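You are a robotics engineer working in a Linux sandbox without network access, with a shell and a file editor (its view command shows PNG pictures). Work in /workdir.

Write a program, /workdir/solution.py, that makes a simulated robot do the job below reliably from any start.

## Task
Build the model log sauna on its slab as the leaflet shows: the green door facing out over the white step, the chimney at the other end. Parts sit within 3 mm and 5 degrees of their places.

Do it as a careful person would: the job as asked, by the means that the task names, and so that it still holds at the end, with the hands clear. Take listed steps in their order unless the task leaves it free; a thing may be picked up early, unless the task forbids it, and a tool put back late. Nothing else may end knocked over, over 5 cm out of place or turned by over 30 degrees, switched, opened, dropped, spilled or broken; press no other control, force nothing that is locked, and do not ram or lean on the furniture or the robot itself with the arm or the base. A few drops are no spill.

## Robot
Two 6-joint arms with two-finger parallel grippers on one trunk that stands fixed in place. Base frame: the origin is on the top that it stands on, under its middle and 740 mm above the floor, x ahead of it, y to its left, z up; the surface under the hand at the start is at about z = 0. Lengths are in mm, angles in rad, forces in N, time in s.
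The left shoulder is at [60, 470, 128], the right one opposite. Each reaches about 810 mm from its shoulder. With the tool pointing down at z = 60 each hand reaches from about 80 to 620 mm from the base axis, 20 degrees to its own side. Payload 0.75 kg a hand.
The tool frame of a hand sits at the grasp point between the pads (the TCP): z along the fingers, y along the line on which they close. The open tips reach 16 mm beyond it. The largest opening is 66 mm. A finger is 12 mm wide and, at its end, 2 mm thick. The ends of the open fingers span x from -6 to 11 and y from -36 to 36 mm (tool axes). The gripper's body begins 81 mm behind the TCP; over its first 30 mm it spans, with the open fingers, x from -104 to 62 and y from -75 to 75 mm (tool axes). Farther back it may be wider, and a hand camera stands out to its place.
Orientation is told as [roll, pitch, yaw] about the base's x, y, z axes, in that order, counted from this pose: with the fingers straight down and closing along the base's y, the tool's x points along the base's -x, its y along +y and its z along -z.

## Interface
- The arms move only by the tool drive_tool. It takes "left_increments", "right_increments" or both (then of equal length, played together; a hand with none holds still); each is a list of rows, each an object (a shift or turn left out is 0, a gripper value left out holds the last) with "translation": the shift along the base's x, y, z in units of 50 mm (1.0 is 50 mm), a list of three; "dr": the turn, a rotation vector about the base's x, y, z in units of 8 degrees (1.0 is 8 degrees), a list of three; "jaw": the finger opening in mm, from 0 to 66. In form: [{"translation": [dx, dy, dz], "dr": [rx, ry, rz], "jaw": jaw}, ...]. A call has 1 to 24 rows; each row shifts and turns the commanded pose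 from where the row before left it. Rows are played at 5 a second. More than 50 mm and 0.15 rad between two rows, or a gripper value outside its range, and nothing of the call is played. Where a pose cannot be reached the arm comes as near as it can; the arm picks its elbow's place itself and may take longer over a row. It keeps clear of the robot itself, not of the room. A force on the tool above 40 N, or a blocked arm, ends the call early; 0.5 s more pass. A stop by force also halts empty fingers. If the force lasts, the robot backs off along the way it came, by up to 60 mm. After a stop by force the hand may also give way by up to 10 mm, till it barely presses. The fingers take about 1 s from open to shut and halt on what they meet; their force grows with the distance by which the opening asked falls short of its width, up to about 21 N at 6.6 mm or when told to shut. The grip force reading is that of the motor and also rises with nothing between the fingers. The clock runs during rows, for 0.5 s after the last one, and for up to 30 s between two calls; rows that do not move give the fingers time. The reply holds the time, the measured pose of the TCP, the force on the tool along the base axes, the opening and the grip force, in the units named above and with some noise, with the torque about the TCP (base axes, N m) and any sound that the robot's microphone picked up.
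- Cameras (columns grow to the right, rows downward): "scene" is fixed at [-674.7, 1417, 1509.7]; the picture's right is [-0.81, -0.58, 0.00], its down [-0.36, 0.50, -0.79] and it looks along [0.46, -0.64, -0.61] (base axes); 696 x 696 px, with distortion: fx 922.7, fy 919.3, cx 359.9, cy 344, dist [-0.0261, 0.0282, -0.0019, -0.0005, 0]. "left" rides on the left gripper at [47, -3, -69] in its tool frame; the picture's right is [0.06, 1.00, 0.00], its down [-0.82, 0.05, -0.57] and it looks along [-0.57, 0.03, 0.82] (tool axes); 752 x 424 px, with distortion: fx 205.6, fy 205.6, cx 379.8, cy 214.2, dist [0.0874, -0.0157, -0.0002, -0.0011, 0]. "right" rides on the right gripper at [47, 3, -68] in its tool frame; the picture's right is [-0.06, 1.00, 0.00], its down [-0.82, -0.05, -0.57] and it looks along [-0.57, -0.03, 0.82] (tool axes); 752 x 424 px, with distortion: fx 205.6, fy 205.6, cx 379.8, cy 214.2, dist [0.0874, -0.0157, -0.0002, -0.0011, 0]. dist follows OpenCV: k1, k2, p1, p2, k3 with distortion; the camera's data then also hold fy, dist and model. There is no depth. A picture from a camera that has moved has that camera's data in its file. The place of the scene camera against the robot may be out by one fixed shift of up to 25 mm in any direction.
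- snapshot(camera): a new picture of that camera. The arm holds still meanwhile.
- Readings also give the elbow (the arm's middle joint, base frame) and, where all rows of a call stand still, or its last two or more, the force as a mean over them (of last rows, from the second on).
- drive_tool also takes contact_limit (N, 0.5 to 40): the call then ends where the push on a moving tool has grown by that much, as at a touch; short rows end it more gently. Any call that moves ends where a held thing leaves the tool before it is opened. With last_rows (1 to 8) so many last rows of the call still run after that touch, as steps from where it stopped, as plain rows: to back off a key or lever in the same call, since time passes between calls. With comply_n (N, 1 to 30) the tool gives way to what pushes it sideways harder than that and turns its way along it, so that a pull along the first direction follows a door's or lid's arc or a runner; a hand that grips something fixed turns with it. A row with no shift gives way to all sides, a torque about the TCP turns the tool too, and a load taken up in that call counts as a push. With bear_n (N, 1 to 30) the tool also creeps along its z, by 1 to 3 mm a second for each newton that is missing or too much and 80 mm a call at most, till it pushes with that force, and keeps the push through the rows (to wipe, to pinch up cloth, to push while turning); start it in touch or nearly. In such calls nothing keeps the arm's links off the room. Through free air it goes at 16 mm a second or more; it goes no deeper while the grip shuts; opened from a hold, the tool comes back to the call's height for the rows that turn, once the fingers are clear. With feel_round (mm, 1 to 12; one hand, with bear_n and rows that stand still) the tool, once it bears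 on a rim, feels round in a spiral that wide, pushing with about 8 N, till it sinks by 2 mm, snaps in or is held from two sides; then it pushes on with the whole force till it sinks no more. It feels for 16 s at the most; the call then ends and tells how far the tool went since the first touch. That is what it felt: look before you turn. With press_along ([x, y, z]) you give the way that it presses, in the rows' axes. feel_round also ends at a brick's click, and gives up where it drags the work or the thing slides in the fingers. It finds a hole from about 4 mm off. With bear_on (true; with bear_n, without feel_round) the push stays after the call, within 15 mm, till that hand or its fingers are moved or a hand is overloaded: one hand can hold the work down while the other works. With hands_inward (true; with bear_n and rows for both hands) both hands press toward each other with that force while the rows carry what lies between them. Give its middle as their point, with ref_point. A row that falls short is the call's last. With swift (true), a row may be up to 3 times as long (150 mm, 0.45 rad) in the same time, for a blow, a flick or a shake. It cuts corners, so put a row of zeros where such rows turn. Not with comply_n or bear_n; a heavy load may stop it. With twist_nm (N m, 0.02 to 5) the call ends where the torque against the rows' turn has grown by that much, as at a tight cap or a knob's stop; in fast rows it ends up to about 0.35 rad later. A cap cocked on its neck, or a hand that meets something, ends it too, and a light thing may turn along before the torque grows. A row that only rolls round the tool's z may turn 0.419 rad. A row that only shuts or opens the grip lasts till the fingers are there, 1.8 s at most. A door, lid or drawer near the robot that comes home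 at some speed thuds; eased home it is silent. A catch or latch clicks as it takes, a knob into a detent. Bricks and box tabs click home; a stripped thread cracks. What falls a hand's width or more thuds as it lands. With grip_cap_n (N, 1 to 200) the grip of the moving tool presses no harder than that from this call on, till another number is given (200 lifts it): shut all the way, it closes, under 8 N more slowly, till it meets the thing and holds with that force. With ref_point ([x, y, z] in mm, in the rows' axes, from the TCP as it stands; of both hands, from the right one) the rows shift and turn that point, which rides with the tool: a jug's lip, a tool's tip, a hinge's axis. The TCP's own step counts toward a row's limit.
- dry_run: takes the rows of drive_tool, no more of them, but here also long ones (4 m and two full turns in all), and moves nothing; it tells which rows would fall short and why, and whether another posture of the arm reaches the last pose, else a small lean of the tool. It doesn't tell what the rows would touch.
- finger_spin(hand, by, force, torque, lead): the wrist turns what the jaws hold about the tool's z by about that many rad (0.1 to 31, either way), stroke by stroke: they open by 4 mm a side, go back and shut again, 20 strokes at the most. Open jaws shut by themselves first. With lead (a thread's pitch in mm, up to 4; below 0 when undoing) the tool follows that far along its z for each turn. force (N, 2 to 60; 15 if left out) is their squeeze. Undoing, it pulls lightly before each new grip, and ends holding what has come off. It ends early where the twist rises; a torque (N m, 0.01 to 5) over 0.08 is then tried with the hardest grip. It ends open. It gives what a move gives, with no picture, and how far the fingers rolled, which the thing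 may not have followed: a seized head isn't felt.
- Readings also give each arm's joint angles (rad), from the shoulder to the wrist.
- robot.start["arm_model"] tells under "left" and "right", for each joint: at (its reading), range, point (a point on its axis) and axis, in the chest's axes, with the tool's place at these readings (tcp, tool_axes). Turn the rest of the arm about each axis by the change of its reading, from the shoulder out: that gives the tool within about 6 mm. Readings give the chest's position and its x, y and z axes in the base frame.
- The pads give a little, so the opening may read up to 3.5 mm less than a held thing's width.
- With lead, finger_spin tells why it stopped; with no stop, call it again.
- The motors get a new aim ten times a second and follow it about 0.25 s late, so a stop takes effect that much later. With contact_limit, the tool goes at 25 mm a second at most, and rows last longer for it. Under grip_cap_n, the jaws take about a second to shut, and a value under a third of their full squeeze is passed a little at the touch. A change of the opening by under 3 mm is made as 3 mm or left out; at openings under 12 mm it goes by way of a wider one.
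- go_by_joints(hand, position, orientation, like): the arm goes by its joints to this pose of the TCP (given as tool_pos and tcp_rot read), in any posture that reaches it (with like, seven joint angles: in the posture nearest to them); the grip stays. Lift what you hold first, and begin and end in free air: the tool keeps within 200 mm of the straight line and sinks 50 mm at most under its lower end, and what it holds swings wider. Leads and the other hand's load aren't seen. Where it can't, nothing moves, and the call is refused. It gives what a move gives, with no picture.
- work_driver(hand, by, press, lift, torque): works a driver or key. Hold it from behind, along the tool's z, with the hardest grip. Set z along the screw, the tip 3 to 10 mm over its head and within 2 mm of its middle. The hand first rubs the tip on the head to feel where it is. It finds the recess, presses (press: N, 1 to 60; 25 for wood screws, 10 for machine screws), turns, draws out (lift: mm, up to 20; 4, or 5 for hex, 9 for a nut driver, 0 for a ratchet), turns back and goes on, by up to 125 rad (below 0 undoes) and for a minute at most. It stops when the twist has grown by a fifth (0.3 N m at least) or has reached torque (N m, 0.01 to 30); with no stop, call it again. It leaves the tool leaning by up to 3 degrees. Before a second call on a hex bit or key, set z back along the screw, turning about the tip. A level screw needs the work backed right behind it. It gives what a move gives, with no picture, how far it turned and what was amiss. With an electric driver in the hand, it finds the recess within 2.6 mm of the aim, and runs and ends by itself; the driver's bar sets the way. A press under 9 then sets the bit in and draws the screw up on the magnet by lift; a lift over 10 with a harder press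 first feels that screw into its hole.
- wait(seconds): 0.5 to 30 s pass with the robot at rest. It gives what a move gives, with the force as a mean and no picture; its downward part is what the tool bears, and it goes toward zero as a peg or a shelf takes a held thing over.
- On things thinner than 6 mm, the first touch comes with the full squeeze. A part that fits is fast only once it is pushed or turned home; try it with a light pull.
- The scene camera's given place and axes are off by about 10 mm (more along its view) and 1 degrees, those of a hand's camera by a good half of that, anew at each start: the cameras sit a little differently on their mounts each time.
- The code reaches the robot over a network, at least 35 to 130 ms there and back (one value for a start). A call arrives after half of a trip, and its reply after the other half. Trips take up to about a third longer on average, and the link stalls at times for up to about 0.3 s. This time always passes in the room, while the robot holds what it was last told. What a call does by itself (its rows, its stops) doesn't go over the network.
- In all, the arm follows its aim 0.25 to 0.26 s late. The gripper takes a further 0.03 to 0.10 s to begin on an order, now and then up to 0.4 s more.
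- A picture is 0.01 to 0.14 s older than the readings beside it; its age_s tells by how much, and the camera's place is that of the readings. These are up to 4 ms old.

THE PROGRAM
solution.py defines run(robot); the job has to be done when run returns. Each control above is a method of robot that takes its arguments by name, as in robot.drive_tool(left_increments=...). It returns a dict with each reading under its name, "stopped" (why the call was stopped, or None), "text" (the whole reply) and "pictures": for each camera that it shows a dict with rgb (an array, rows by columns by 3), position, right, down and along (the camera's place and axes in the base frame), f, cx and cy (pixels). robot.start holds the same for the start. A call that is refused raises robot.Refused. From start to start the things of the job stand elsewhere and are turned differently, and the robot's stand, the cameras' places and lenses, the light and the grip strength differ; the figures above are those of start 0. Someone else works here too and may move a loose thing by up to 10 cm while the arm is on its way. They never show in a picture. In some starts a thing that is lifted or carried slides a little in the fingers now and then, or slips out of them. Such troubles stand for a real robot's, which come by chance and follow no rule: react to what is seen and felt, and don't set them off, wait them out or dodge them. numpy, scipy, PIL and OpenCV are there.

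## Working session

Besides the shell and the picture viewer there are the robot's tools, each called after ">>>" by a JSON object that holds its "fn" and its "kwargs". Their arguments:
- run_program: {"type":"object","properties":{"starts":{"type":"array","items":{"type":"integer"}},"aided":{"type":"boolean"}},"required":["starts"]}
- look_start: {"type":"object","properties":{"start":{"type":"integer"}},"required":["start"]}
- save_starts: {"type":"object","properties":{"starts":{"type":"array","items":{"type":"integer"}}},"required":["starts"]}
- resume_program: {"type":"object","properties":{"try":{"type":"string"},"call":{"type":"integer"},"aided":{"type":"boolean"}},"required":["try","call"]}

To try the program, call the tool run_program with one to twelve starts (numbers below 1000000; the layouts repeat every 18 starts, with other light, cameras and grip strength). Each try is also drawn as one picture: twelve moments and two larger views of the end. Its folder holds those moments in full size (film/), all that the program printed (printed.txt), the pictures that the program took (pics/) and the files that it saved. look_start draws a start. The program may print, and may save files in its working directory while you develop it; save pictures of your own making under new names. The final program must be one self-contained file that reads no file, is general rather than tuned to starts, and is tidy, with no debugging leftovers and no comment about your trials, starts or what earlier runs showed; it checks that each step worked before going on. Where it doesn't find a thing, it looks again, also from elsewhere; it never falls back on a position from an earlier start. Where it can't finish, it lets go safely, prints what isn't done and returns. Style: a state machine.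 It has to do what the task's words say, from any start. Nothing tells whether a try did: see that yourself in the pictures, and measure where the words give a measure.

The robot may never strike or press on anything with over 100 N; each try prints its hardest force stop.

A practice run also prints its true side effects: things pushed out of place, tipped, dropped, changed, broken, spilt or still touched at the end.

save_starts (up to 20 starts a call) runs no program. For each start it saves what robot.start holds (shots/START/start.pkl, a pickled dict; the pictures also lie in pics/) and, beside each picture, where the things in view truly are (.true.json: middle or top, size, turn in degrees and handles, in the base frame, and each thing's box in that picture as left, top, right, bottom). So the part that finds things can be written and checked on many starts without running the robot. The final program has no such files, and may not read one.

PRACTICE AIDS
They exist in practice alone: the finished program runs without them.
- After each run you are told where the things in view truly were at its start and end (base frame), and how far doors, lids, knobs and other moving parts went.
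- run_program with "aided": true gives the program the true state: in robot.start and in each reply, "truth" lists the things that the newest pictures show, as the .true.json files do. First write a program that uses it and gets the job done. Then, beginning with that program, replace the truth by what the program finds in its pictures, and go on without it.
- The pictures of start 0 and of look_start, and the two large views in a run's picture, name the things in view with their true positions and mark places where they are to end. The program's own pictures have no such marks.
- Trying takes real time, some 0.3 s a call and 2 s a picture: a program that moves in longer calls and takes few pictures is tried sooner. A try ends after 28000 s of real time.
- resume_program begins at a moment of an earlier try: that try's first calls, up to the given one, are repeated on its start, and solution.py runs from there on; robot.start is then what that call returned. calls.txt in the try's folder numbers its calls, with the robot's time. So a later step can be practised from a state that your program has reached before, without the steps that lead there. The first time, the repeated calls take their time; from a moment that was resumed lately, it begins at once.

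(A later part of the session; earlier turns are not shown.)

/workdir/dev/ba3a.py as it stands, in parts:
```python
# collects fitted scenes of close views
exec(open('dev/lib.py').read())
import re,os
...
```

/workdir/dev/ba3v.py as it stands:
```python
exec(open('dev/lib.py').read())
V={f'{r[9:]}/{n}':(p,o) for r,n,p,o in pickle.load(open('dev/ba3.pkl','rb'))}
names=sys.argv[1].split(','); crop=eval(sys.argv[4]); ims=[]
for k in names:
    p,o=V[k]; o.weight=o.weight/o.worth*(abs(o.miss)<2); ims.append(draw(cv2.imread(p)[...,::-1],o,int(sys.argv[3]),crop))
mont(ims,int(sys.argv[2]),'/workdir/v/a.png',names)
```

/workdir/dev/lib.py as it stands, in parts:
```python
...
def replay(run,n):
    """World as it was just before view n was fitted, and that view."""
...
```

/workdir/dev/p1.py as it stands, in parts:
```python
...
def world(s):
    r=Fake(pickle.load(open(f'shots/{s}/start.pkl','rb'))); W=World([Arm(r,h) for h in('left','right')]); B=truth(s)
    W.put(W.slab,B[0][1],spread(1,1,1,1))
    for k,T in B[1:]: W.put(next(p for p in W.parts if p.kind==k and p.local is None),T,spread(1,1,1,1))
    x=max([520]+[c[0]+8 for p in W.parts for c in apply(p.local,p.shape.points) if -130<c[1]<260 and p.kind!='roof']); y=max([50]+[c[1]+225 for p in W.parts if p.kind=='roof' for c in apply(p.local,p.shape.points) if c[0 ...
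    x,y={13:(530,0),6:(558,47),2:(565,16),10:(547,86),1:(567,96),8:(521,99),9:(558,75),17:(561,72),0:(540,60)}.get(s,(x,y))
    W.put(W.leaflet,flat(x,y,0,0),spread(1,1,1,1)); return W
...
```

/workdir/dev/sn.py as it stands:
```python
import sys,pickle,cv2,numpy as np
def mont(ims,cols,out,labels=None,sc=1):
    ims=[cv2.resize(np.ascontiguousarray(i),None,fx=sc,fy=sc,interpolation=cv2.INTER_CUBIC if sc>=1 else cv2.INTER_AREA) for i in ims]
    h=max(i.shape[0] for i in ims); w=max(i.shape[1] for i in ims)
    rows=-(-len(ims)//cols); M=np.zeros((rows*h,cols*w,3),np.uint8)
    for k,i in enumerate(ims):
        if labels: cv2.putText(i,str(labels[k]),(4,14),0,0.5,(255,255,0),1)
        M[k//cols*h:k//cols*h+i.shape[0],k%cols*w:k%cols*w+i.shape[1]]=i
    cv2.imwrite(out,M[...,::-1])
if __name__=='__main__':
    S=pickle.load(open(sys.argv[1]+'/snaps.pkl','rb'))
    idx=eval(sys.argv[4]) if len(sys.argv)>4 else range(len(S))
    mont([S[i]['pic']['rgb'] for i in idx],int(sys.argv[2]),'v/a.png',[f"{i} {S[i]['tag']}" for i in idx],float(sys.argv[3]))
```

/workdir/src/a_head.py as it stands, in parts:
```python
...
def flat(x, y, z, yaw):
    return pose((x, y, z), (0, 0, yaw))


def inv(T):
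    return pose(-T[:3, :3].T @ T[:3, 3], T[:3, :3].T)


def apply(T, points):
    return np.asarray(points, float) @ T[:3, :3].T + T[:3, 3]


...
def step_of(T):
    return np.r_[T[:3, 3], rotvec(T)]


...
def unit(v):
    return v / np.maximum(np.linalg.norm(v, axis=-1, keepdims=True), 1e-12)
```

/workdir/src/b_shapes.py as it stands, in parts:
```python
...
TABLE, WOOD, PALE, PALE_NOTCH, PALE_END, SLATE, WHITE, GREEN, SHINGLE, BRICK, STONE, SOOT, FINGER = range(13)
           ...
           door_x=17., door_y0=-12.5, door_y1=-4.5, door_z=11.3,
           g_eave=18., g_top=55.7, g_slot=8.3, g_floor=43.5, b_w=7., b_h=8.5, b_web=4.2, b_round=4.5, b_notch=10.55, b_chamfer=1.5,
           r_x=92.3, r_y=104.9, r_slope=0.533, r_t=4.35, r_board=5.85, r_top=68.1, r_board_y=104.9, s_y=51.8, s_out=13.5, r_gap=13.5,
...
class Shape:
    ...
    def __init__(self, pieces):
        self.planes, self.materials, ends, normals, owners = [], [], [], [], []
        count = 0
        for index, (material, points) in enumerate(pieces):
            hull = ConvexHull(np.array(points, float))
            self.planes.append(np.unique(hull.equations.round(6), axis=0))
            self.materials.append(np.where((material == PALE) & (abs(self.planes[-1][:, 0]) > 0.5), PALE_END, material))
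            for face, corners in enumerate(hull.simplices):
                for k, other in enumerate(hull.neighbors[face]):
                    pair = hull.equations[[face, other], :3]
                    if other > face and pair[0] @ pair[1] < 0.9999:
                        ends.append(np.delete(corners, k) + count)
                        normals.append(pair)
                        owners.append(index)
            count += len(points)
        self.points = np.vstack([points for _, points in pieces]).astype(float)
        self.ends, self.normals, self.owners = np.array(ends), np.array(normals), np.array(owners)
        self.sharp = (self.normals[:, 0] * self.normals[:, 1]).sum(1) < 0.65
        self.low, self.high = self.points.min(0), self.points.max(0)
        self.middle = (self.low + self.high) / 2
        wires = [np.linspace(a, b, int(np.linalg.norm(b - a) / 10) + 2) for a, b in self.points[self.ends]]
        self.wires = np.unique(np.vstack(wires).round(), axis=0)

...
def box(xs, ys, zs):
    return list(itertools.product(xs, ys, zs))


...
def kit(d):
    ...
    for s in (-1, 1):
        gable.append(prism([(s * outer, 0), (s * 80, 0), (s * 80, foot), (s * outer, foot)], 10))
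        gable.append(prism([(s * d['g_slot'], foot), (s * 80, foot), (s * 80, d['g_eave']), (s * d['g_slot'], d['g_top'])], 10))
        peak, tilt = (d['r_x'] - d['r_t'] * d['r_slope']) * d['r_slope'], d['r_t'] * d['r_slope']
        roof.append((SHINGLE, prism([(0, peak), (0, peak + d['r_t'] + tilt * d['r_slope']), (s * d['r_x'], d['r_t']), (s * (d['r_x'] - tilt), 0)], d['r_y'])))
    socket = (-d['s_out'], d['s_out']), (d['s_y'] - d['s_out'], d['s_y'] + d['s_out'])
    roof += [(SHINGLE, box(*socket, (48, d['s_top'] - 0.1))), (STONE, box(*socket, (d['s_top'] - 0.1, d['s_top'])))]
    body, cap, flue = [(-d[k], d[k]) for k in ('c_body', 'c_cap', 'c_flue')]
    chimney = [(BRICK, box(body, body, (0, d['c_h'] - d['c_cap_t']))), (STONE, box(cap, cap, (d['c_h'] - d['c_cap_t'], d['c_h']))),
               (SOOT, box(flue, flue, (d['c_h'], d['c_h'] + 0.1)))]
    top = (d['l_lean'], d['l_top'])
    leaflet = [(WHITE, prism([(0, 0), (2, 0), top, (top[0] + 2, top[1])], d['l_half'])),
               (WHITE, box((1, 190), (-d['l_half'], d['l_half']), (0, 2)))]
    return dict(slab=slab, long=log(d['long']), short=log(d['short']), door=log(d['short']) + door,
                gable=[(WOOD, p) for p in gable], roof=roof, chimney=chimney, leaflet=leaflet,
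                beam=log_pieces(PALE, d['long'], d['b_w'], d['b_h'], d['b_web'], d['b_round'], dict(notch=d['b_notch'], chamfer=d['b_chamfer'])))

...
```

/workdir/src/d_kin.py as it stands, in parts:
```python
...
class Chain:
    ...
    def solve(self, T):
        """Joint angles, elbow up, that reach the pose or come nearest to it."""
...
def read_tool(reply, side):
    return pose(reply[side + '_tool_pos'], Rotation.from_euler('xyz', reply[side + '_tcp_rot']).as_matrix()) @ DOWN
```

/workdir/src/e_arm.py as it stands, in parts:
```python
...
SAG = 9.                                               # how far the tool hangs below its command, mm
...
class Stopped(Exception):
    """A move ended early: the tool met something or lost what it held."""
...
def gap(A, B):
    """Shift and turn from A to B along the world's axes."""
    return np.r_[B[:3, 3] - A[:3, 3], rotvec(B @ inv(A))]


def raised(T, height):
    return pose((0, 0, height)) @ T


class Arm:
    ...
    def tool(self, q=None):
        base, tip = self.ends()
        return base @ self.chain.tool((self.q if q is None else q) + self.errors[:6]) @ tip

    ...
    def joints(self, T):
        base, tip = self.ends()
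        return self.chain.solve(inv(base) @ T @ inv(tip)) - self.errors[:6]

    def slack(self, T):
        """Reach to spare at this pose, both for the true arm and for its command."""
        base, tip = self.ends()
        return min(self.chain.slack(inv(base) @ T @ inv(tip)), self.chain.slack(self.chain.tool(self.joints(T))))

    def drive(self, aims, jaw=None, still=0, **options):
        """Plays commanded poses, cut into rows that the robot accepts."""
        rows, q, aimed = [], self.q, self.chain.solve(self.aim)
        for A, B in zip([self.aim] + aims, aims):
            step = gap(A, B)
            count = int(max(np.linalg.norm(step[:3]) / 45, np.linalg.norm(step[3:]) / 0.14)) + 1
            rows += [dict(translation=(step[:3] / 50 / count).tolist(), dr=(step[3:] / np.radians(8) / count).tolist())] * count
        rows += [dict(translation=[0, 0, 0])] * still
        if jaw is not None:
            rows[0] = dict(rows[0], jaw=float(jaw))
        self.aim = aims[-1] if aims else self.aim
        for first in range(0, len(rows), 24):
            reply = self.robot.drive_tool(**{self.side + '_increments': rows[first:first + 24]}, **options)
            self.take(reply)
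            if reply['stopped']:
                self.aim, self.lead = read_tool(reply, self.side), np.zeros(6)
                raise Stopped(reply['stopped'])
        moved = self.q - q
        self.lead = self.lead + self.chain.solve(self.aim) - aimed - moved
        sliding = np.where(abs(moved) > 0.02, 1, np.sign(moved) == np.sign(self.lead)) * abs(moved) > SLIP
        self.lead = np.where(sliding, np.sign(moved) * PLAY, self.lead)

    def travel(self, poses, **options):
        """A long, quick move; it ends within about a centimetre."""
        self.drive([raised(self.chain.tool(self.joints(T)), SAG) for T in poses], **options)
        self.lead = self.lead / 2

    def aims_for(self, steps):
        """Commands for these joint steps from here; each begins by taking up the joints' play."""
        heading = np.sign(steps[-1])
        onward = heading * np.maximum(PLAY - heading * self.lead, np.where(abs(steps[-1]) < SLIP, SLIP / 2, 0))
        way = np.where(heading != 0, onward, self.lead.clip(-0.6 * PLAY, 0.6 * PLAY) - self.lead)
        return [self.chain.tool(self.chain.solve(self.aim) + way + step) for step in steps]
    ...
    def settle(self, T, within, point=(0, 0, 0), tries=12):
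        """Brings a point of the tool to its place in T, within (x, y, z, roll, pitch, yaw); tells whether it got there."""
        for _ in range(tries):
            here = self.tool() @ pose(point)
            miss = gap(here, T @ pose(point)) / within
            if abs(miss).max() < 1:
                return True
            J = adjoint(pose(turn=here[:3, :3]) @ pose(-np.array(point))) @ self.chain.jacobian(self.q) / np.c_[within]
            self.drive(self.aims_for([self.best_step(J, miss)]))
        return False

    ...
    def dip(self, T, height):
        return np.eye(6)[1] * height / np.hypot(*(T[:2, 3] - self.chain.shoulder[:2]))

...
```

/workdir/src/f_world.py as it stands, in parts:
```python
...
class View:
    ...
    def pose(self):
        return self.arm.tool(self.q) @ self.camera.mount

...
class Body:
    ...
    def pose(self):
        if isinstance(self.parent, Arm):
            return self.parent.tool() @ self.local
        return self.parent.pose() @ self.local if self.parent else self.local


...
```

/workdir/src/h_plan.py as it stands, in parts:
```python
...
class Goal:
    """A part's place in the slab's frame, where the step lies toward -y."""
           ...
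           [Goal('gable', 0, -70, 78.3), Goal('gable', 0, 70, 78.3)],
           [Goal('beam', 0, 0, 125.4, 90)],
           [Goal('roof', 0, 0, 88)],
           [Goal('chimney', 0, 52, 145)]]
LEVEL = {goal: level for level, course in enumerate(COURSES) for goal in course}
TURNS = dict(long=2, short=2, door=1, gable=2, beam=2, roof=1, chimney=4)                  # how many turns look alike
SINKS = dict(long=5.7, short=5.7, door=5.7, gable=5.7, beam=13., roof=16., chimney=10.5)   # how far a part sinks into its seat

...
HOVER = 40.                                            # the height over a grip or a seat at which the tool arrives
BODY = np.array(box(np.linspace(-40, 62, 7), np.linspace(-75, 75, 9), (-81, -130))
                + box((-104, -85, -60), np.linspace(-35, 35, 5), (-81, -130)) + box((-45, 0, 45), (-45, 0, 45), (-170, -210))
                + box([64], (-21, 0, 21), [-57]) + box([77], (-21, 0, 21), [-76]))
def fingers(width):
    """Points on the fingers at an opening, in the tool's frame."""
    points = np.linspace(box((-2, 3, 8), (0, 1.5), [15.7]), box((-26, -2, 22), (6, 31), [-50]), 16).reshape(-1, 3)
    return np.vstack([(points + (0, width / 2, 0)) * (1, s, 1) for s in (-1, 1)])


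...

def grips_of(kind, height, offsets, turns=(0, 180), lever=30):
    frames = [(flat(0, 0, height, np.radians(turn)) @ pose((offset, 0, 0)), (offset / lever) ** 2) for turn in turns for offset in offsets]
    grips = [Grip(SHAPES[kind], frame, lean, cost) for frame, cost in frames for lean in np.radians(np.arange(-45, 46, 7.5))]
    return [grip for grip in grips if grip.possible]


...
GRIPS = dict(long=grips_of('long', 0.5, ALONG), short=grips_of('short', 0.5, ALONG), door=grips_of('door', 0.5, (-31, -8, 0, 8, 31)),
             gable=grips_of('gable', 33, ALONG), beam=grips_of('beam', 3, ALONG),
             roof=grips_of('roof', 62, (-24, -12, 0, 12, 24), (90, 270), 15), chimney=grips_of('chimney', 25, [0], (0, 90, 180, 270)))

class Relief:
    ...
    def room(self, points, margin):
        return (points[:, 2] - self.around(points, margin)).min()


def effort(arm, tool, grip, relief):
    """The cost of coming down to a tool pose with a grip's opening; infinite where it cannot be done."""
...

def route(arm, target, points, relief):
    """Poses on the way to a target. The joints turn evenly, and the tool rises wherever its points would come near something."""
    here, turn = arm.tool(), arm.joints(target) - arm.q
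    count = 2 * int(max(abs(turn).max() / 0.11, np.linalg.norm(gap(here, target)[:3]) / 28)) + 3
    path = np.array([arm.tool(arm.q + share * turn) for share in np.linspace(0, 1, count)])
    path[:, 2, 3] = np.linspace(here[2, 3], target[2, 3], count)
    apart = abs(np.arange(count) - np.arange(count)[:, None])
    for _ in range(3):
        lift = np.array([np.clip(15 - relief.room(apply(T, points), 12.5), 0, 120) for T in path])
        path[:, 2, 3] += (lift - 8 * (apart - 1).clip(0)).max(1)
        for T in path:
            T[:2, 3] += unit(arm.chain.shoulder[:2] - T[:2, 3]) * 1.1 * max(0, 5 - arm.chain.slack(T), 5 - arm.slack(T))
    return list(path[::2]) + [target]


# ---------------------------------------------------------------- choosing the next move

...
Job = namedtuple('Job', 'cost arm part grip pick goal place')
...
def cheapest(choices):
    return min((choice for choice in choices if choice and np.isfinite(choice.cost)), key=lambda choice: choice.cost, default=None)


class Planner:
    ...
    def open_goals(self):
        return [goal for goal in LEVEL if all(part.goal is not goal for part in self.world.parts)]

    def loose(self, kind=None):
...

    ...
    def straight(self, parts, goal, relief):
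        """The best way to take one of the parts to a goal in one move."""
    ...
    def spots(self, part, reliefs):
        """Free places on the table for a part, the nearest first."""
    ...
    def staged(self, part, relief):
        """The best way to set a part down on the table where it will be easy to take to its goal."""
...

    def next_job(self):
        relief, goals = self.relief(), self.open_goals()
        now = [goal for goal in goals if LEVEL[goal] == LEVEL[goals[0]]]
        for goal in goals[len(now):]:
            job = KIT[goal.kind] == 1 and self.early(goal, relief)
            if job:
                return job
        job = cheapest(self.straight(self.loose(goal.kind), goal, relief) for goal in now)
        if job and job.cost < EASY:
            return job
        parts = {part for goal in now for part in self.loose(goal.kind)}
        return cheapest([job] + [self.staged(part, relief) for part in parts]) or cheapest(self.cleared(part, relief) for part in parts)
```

View /workdir/v/a.png

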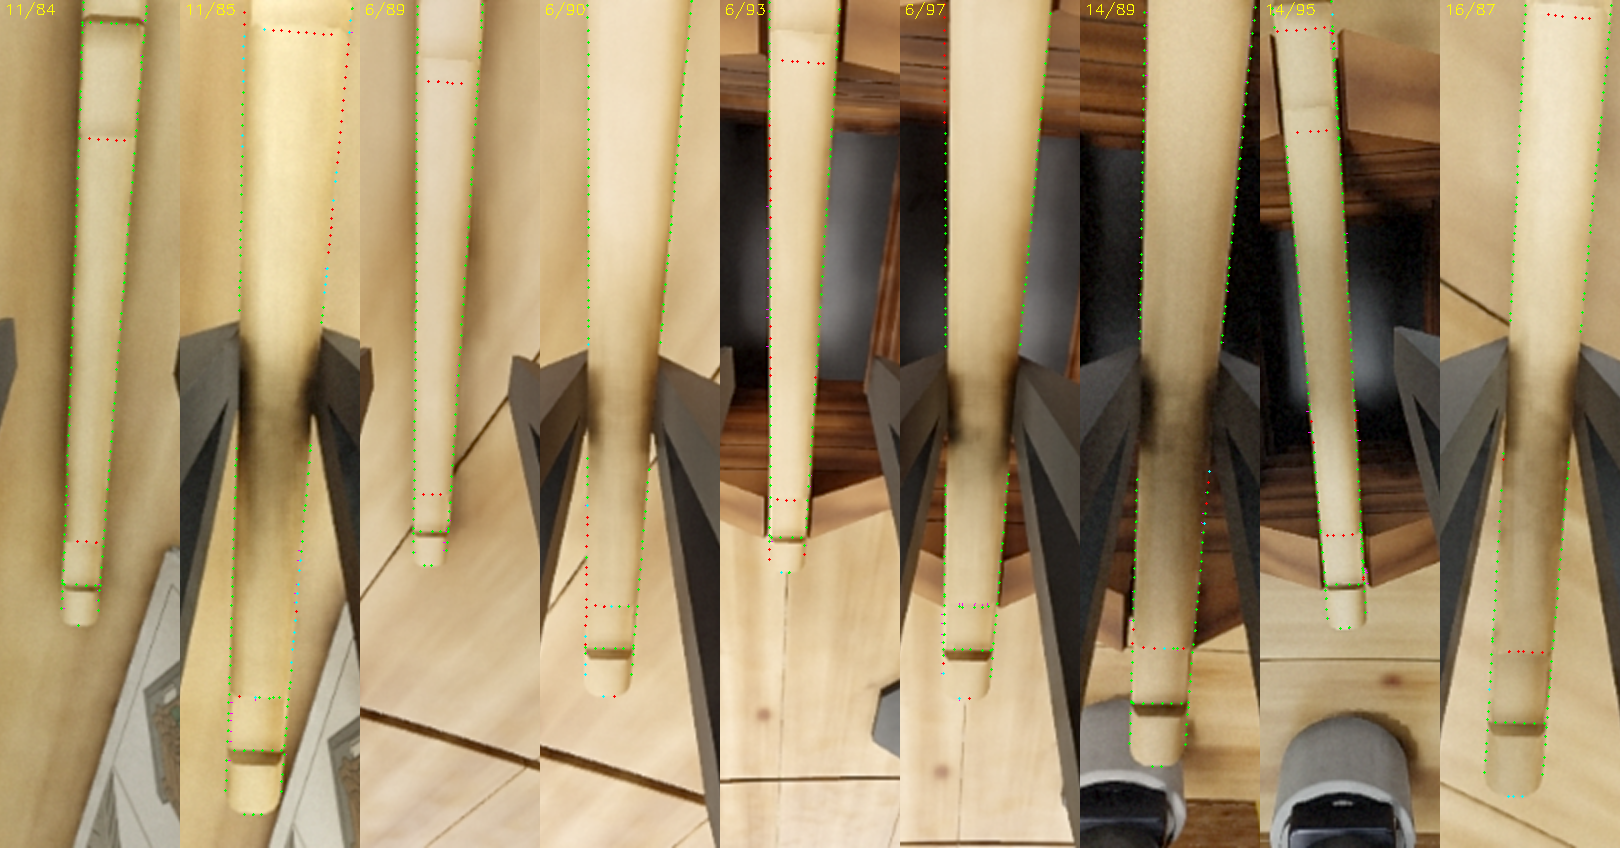

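```bash
cd /workdir; export OMP_NUM_THREADS=1 OPENBLAS_NUM_THREADS=1; python - <<'E'
s=open('src/b_shapes.py').read()
s=s.replace("abs(self.planes[-1][:, 0]) > 0.5","abs(self.planes[-1][:, 0]) > 0.9")
s=s.replace("""        self.planes, self.materials, ends, normals, owners = [], [], [], [], []
        count = 0
        for index, (material, points) in enumerate(pieces):
            hull = ConvexHull(np.array(points, float))
            self.planes.append(np.unique(hull.equations.round(6), axis=0))
            self.materials.append(np.where((material == PALE) & (abs(self.planes[-1][:, 0]) > 0.9), PALE_END, material))
""","""        self.planes, self.materials, ends, normals, sharp = [], [], [], [], []
        count = 0
        for material, points in pieces:
            hull = ConvexHull(np.array(points, float))
            faces = np.where((material == PALE) & (abs(hull.equations[:, 0]) > 0.9), PALE_END, material)
            planes, first = np.unique(hull.equations.round(6), axis=0, return_index=True)
            self.planes.append(planes)
            self.materials.append(faces[first])
""")
s=s.replace("owners.append(index)","sharp.append(pair[0] @ pair[1] < 0.65 or faces[face] != faces[other])")
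s=s.replace("""        self.ends, self.normals, self.owners = np.array(ends), np.array(normals), np.array(owners)
        self.sharp = (self.normals[:, 0] * self.normals[:, 1]).sum(1) < 0.65
""","""        self.ends, self.normals, self.sharp = np.array(ends), np.array(normals), np.array(sharp)
""")
s=s.replace("b_chamfer=1.5","b_chamfer=1.")
open('src/b_shapes.py','w').write(s)
E
K="('be12',)" python dev/ba3a.py 014_start11 014_start6 014_start14 014_start16;  python dev/ba3.py beam b_w,b_web,b_round,b_notch,b_chamfer "[3,3,3,2.5,2.5,2.5]" | tail -9;  python dev/ba3v.py 11/84,11/85,6/89,6/90,6/93,6/97,14/89,14/95,16/87 9 2 "(335,0,425,424)"
```

```text
014_start11 6
014_start6 18
014_start14 31
014_start16 38
3 0.26 0.83 {'b_w': 7.04, 'b_web': 3.93, 'b_round': 4.4, 'b_notch': 10.63, 'b_chamfer': 1.31}
3 0.22 0.84 {'b_w': 7.04, 'b_web': 3.88, 'b_round': 4.36, 'b_notch': 10.65, 'b_chamfer': 1.35}
3 0.22 0.84 {'b_w': 7.05, 'b_web': 3.88, 'b_round': 4.36, 'b_notch': 10.66, 'b_chamfer': 1.35}
2.5 0.22 0.84 {'b_w': 7.05, 'b_web': 3.91, 'b_round': 4.4, 'b_notch': 10.65, 'b_chamfer': 1.32}
2.5 0.22 0.84 {'b_w': 7.05, 'b_web': 3.92, 'b_round': 4.41, 'b_notch': 10.65, 'b_chamfer': 1.32}
2.5 0.22 0.84 {'b_w': 7.05, 'b_web': 3.93, 'b_round': 4.41, 'b_notch': 10.64, 'b_chamfer': 1.32}
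[0.05 0.24 0.46 0.11 0.22]
11/84:0.98 11/85:0.60 11/86:0.89 11/87:0.96 11/88:0.95 11/89:0.93 6/54:0.65 6/89:0.96 6/90:0.79 6/91:0.95 6/92:0.83 6/93:0.47 6/94:0.46 6/95:0.90 6/96:0.78 6/97:0.80 6/98:0.75 6/99:0.84 14/79:0.92 14/84:0.94 14/85:0.94 14/86:0.77 14/87:0.86 14/88:0.87 14/89:0.83 14/90:0.97 14/91:0.99 14/92:0.80 14/93:0.79 14/94:0.87 14/95:0.46 16/81:0.71 16/86:0.93 16/87:0.96 16/88:0.92 16/89:0.93 16/90:0.89 16/91:0.94
mean step by state {'align': array([-0.05,  0.01, -0.09]), 'lift': array([0.14, 0.01, 0.03]), 'approach': array([0.02, 0.  , 0.03]), 'verify': array([ 0.02, -0.02,  0.65])}
```

View /workdir/v/a.png

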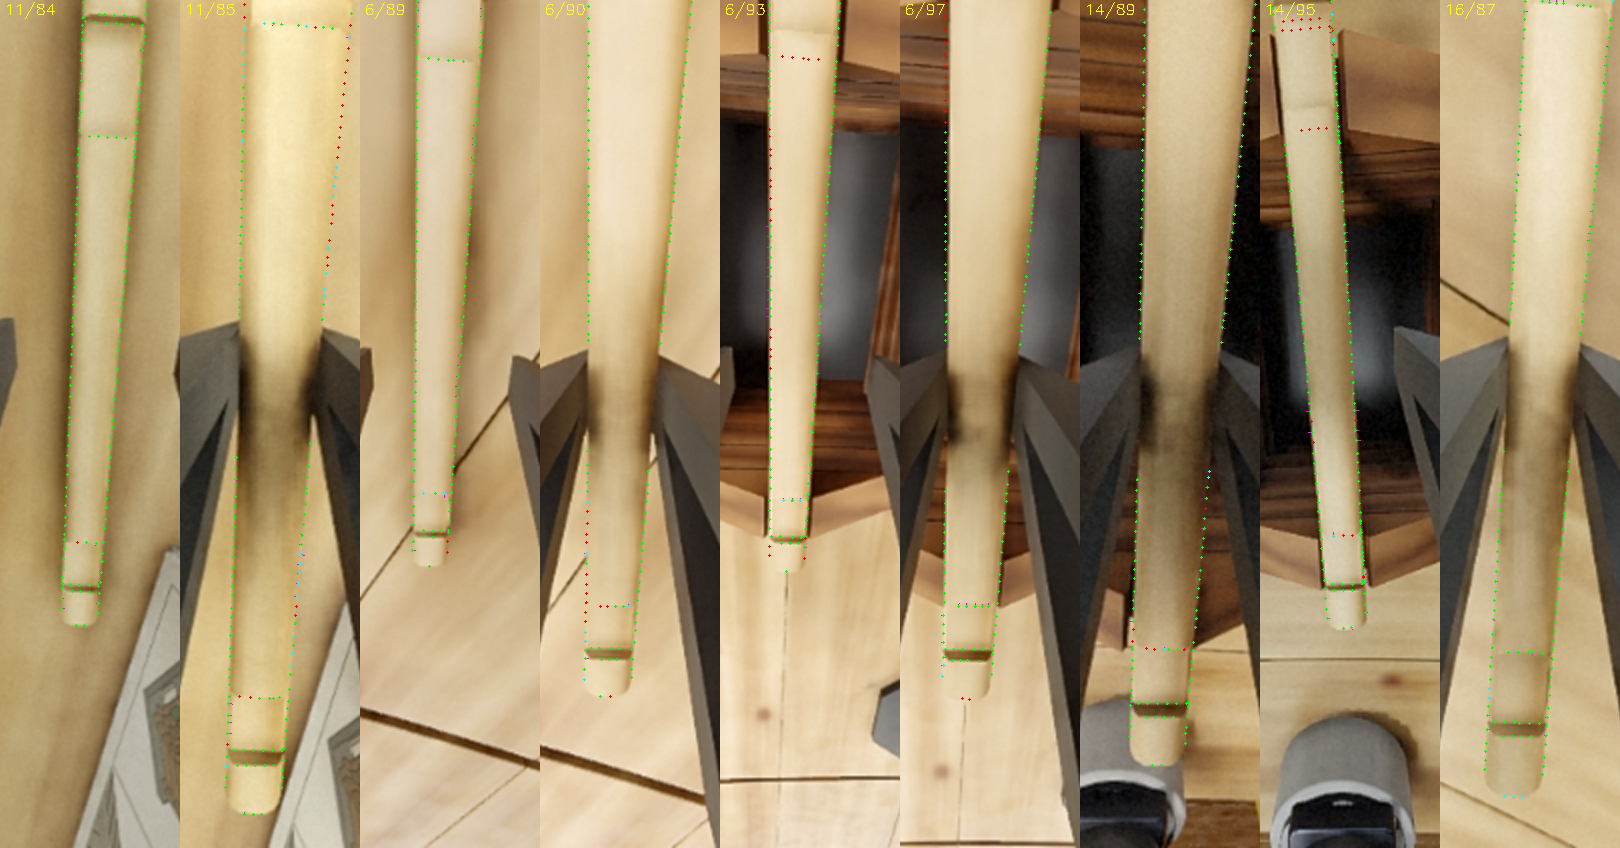

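```bash
cd /workdir; export OMP_NUM_THREADS=1 OPENBLAS_NUM_THREADS=1; cp -r src dev/src_014; python - <<'E'
s=open('src/b_shapes.py').read()
s=s.replace("b_web=4.2, b_round=4.5, b_notch=10.55, b_chamfer=1.","b_web=3.95, b_round=4.4, b_notch=10.6, b_chamfer=1.35").replace("g_floor=43.5","g_floor=43.7")
s=s.replace("(STONE, box(cap, cap,","(SHINGLE, box(cap, cap,")
open('src/b_shapes.py','w').write(s)

s=open('src/e_arm.py').read()
s=s.replace("""                raise Stopped(reply['stopped'])
""","""                raise Stopped(reply['stopped'])
            if 'out of reach' in reply['text']:
                self.aim, self.lead = raised(read_tool(reply, self.side), SAG), np.zeros(6)
                return
""")
s=s.replace("""        self.lead = self.lead / 2
""","""        self.lead = self.lead / 2
        self.must_be_near(poses[-1], 35)

    def must_be_near(self, T, distance):
        if np.linalg.norm(gap(self.tool(), T) * (1, 1, 1, 150, 150, 150)) > distance:
            raise Stopped('the arm did not get there')
""")
s=s.replace("""        for _ in range(tries):
            here = self.tool() @ pose(point)
""","""        for _ in range(tries):
            self.must_be_near(T, 35)
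            here = self.tool() @ pose(point)
""")
s=s.replace("""    def drive(self, aims""","""    def overreach(self, T):
        \"\"\"By how much (mm) a pose would have to come nearer to be reached with ease.\"\"\"
        bend = self.chain.solve(raised(self.chain.tool(self.joints(T)), SAG))[4]
        return max(0, 5 - self.slack(T), 60 * (bend + 0.06 - self.chain.limits[4, 1]))

    def radius(self, T):
        return np.linalg.norm(T[:2, 3] - self.chain.shoulder[:2])

    def drawn_in(self, T, by):
        return pose(np.r_[unit(self.chain.shoulder[:2] - T[:2, 3]) * max(by, 0), 0]) @ T

    def within_reach(self, T):
        for _ in range(12):
            excess = self.overreach(T)
            if not excess:
                break
            T = self.drawn_in(T, excess + 2)
        return T

    def drive(self, aims""")
s=s.replace("height / np.hypot(*(T[:2, 3] - self.chain.shoulder[:2]))","height / self.radius(T)")
open('src/e_arm.py','w').write(s)

s=open('src/h_plan.py').read()
a=s.index("def route("); b=s.index("# ---------------------------------------------------------------- choosing")
s=s[:a]+'''def way(arm, corners, points, relief):
    """The cost and the poses of a way past some corners. The joints turn evenly, and the tool rises where its points come near something."""
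    path = [corners[0]]
    for A, B in zip(corners, corners[1:]):
        q, turn = arm.joints(A), arm.joints(B) - arm.joints(A)
        count = int(np.ceil(max(abs(turn).max() / 0.055, np.linalg.norm(gap(A, B)[:3]) / 14) - 1e-3))
        path += [arm.tool(q + turn * (k + 1) / count) for k in range(count)]
    path, index = np.array(path), np.arange(len(path))
    path[:, 2, 3] = np.linspace(corners[0][2, 3], corners[-1][2, 3], len(path))
    margins, low = (2.5 + 5 * np.minimum(index, index[::-1])).clip(0, 12.5), path[:, 2, 3].copy()
    lift = np.array([max(0, 15 - relief.room(apply(T, points), margin)) for T, margin in zip(path, margins)])
    path[:, 2, 3] += (lift - 10 * (abs(index - index[:, None]) - 1).clip(0)).max(1)
    cost = len(path) + (path[:, 2, 3] - low).max() / 4 + 3 * max(map(arm.overreach, path[1:-1]), default=0)
    return cost, [arm.within_reach(T) for T in [*path[:-1:2], path[-1]]]


def route(arm, target, points, relief):
    """Poses on the way to a target: the direct way, or one that swings round nearer to the shoulder."""
    here = arm.tool()
    best = way(arm, [here, target], points, relief)
    for radius in (480, 420, 360, 300) if best[0] > 2 * len(best[1]) + 10 else ():
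        corners = [arm.drawn_in(T, arm.radius(T) - radius) for T in (here, target)]
        best = min(best, way(arm, [here, *corners, target], points, relief), key=lambda choice: choice[0])
    return best[1] + [target]


'''+s[b:]
s=s.replace("Goal('beam', 0, 0, 125.4, 90)","Goal('beam', 0, 0, 126, 90)").replace("Goal('roof', 0, 0, 88)","Goal('roof', 0, 0, 89.6)").replace("Goal('chimney', 0, 52, 145)","Goal('chimney', 0, 52, 144.2)")
s=s.replace("beam=13., roof=16., chimney=10.5","beam=12., roof=10., chimney=12.5")
s=s.replace("""def grips_of(kind, height, offsets, turns=(0, 180), lever=30):
    frames = [(flat(0, 0, height, np.radians(turn)) @ pose((offset, 0, 0)), (offset / lever) ** 2) for turn in turns for offset in offsets]""",
"""def grips_of(kind, height, offsets, turns=((0, 0), (180, 0)), lever=30):
    \"\"\"Grips at a height, at offsets along the part and at turns (degrees, with their cost).\"\"\"
    frames = [(flat(0, 0, height, np.radians(turn)) @ pose((offset, 0, 0)), cost + (offset / lever) ** 2)
              for turn, cost in turns for offset in offsets]""")
s=s.replace("(90, 270), 15), chimney=grips_of('chimney', 25, [0], (0, 90, 180, 270)))","((90, 1), (270, 0)), 15),\n             chimney=grips_of('chimney', 27, [0], [(turn, 0) for turn in (0, 90, 180, 270)]))")
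s=s.replace("""    def next_job(self):
        relief, goals = self.relief(), self.open_goals()
        now = [goal for goal in goals if LEVEL[goal] == LEVEL[goals[0]]]
        for goal in goals[len(now):]:
""","""    def put_down(self, part):
        \"\"\"The way to set a part that is in a hand down on the table.\"\"\"
        arm, relief = part.parent, self.relief(without=part)
        grip = min(GRIPS[part.kind], key=lambda grip: np.linalg.norm(step_of(part.local @ grip.pose)))
        jobs = (Job(effort(arm, T @ inv(part.local), grip, relief), arm, part, grip, None, None, T) for T in self.spots(part, [relief]))
        return cheapest(itertools.islice((job for job in jobs if np.isfinite(job.cost)), 30))

    def on_slab(self, part):
        points = apply(inv(self.world.slab.pose()) @ part.pose(), part.shape.wires)
        return (abs(points[:, :2]) < self.world.slab.shape.high[:2]).all(1).any()

    def due(self):
        \"\"\"The open goals of the leaflet's present step.\"\"\"
        goals = self.open_goals()
        return [goal for goal in goals if LEVEL[goal] == LEVEL[goals[0]]]

    def next_job(self):
        relief, now = self.relief(), self.due()
        for part in sorted(filter(self.on_slab, self.loose()), key=lambda part: -apply(part.pose(), part.shape.middle)[2]):
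            around = self.relief(without=part)
            job = cheapest(self.straight([part], goal, around) for goal in now if goal.kind == part.kind) or self.staged(part, around)
            if job:
                return job
        for goal in self.open_goals()[len(now):]:
""")
open('src/h_plan.py','w').write(s)
E
cat > dev/r2.py <<'E'
exec(open('dev/lib.py').read())
for run,n in (('014_start16',93),('014_start14',97),('014_start11',91),('014_start6',101)):
    W,v=replay(run,n); arm=v.arm
    part=[p for p in W.parts if p.parent is arm][0]
    P=Planner(W); goal=P.open_goals()[0]
    target=raised(W.slab.pose()@goal.place@inv(part.local),HOVER)
    pts=np.vstack([BODY,fingers(arm.width),apply(part.local,part.shape.wires)]); rel=P.relief(without=part)
    t=time.time(); R=route(arm,target,pts,rel); print(run,time.time()-t,len(R))
    for T in R[::2]:
        A=raised(arm.chain.tool(arm.joints(T)),SAG); print(T[:3,3].round(),arm.chain.solve(A)[4].round(2),round(arm.chain.slack(A)),round(rel.room(apply(T,pts),12.5)),end=' | ')
    print()
E
python dev/r2.py
```

```text
014_start16 0.41332507133483887 23
[ 507. -338.  107.] 1.33 101 36 | [ 464. -350.  116.] 1.27 138 45 | [ 417. -364.  125.] 1.24 177 54 | [ 393. -329.  134.] 1.26 183 63 | [ 369. -281.  172.] 1.39 161 72 | [ 338. -236.  201.] 1.48 144 18 | [ 300. -198.  217.] 1.53 135 15 | [ 256. -166.  221.] 1.55 133 17 | [ 208. -141.  221.] 1.54 134 17 | [ 208. -106.  219.] 1.56 110 24 | [224. -67. 197.] 1.55 88 24 | [228. -57. 199.] 1.57 79 31 | 
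014_start14 1.062993049621582 40
[ 594. -411.  104.] 1.73 20 36 | [ 572. -414.  109.] 1.65 39 41 | [ 545. -417.  114.] 1.58 63 46 | [ 534. -395.  119.] 1.56 70 47 | [ 528. -365.  123.] 1.56 70 44 | [ 520. -335.  128.] 1.55 70 41 | [ 510. -306.  133.] 1.55 71 40 | [ 499. -278.  138.] 1.54 71 42 | [ 486. -251.  143.] 1.54 71 46 | [ 471. -224.  148.] 1.53 72 52 | [ 455. -199.  167.] 1.57 66 17 | [ 437. -174.  163.] 1.53 71 23 | [ 417. -151.  162.] 1.5 74 20 | [ 396. -129.  192.] 1.58 64 18 | [ 374. -108.  202.] 1.59 62 17 | [351. -88. 209.] 1.58 62 15 | [326. -70. 215.] 1.57 63 16 | [300. -54. 212.] 1.53 69 20 | [316. -26. 196.] 1.55 48 19 | [330.  -2. 196.] 1.64 25 31 | 
014_start11 0.9006173610687256 24
[ 586. -364.  102.] 1.56 34 32 | [ 572. -322.  111.] 1.57 35 41 | [ 555. -281.  136.] 1.64 29 67 | [ 535. -243.  166.] 1.74 20 82 | [ 510. -207.  214.] 1.98 3 61 | [ 486. -172.  203.] 1.88 10 63 | [ 458. -140.  217.] 1.94 6 17 | [ 426. -111.  204.] 1.83 16 17 | [393. -84. 199.] 1.78 23 18 | [358. -61. 201.] 1.77 26 20 | [321. -42. 197.] 1.73 31 20 | [293. -29. 197.] 1.72 35 32 | 
014_start6 0.6576673984527588 23
[ 576. -281.  105.] 1.27 64 30 | [ 546. -292.  114.] 1.21 92 40 | [ 511. -305.  123.] 1.17 122 49 | [ 490. -254.  133.] 1.2 117 40 | [ 463. -206.  142.] 1.23 112 66 | [ 430. -161.  172.] 1.32 98 83 | [ 391. -120.  212.] 1.45 78 20 | [348. -84. 222.] 1.48 73 17 | [301. -54. 224.] 1.48 74 23 | [250. -29. 195.] 1.37 92 18 | [264.   3. 198.] 1.45 60 28 | [267.  10. 200.] 1.48 52 31 | 
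```

```bash
cd /workdir; sed -i "s/grips_of('chimney', 27/grips_of('chimney', 25/" src/h_plan.py; awk -v a=480 -v b=510 '{c=substr($0,2,4)+0} c>=a&&c<=b' runs/014_start11/log.txt | cut -c1-200 | grep -v "fit v" | head -30; grep -h "FORGET" runs/014_start14/log.txt runs/014_start6/log.txt | head; for r in 14 6; do grep -B8 "FORGET \(lo\|sh\)" runs/014_start$r/log.txt | grep -E "JOB|FORGET" | cut -c1-150; done
```

```text
[ 480  836.1]   glide [ -2.5  -5.7 -14.4  -1.6   0.3  -0.2]
[ 480  836.1] VERIFY
[ 482  837.2]   seated True [ 0.9 -1.6  1.   0.6 -0.2  0.1]
[ 482  837.2] CHOOSE
[ 482  837.2] JOB ch14 left cost 1.8 lean 22 at [ 0.  0. 25.] from [425.1 139.2  -0. ] to goal [ -0.  60. 145.]
[ 482  837.2] APPROACH
[ 484  851.9]   go right [ 230. -470.  250.] [ 49.3 -60.2  10.2   0.4   0.6 -30.6]
[ 486  859.1]   go left [422.8 144.5  71.2] [-0.2  5.1 14.8  2.1  0.4  0.2]
[ 488  860.2] GRIP
[ 489  862.3]   glide [-1.1  3.3 -0.7  0.6 -0.1  0.8]
[ 490  863.1]   settle True [-0.6  0.3 -1.2 -0.3 -0.5  0.3] slack 179
[ 491  864.5]   jaws 0 18.9
[ 491  864.5] LIFT
[ 492  865.9]   glide [-0.6 -2.9  0.6 -0.4 -0.  -0.8]
[ 494  867.0]   load True in hand [-1.2  0.1  0.5  0.1 -0.2  0. ] to seat  w 18.9
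[ 494  867.0] CARRY
[ 495  871.2]   go left [347.1 -23.  215.7] [ 1.3  2.3 10.3  2.4 -0.3 -0.1]
[ 495  871.2] ALIGN
[ 497  872.3]   load True in hand [-1.3  0.1  0.9  0.  -0.1  0.1] to seat [-3.5  0.7 49.6  0.4  2.5 -0. ] w 18.9
[ 498  876.9]   glide [-0.1  1.8 -3.1  0.2  0.1  0.7]
[ 500  878.6]   settle True [-0.2 -0.1  0.2 -0.6 -0.3 -0.1] slack 45
[ 502  879.6]   load True in hand [-1.2  0.1  0.9 -0.1  0.3  0. ] to seat [-0.7 -0.3 14.4  0.9 -0.6 -0. ] w 18.9
[ 502  879.6] SEAT
[ 503  884.6]   lower 14.4 [ 0.5  0.2  8.   0.7 -0.7  0.2]
[ 504  885.4]   lower 3 [ 1.1 -0.5  6.6  0.4 -0.7  0.1]
[ 504  885.4] RELEASE
[ 505  886.6]   jaws 38 37.6
[ 506  888.0]   glide [ 0.5  0.3 -6.3  0.8  0.1 -0.7]
[ 506  888.0] VERIFY
[ 508  889.1]   seated True [ 0.4 -0.4 -0.9  0.6  0.4 -0.3]
[  71  177.4]   FORGET lo4 [357.8 137.8  11.7]
[ 522  924.1]   FORGET ro13 [335.1  -1.7  87.9]
[  95  211.8]   FORGET lo3 [230.6 155.9  11.6]
[ 265  520.2]   FORGET sh9 [ 242.8 -436.3   12.3]
[ 499  906.8]   FORGET ro13 [266.8   9.2  88. ]
[ 503  919.9]   FORGET ch14 [404.8 113.1  -0.6]
[  66  131.9] JOB lo4 left cost 0.3 lean 0 at [0.  0.  0.5] from [357.8 137.8  11.7] to goal [-55.   8.  30.]
[  71  177.4]   FORGET lo4 [357.8 137.8  11.7]
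[  91  197.6] JOB lo3 left cost 0.9 lean 7 at [0.  0.  0.5] from [230.6 155.9  11.5] to goal [55.  8. 30.]
[  95  211.8]   FORGET lo3 [230.6 155.9  11.6]
[ 259  497.6] JOB sh9 right cost 3.7 lean -30 at [15.  -0.   0.5] from [ 242.8 -436.3   12.3] to goal [ 0. 78. 66.]
[ 265  520.2]   FORGET sh9 [ 242.8 -436.3   12.3]
```

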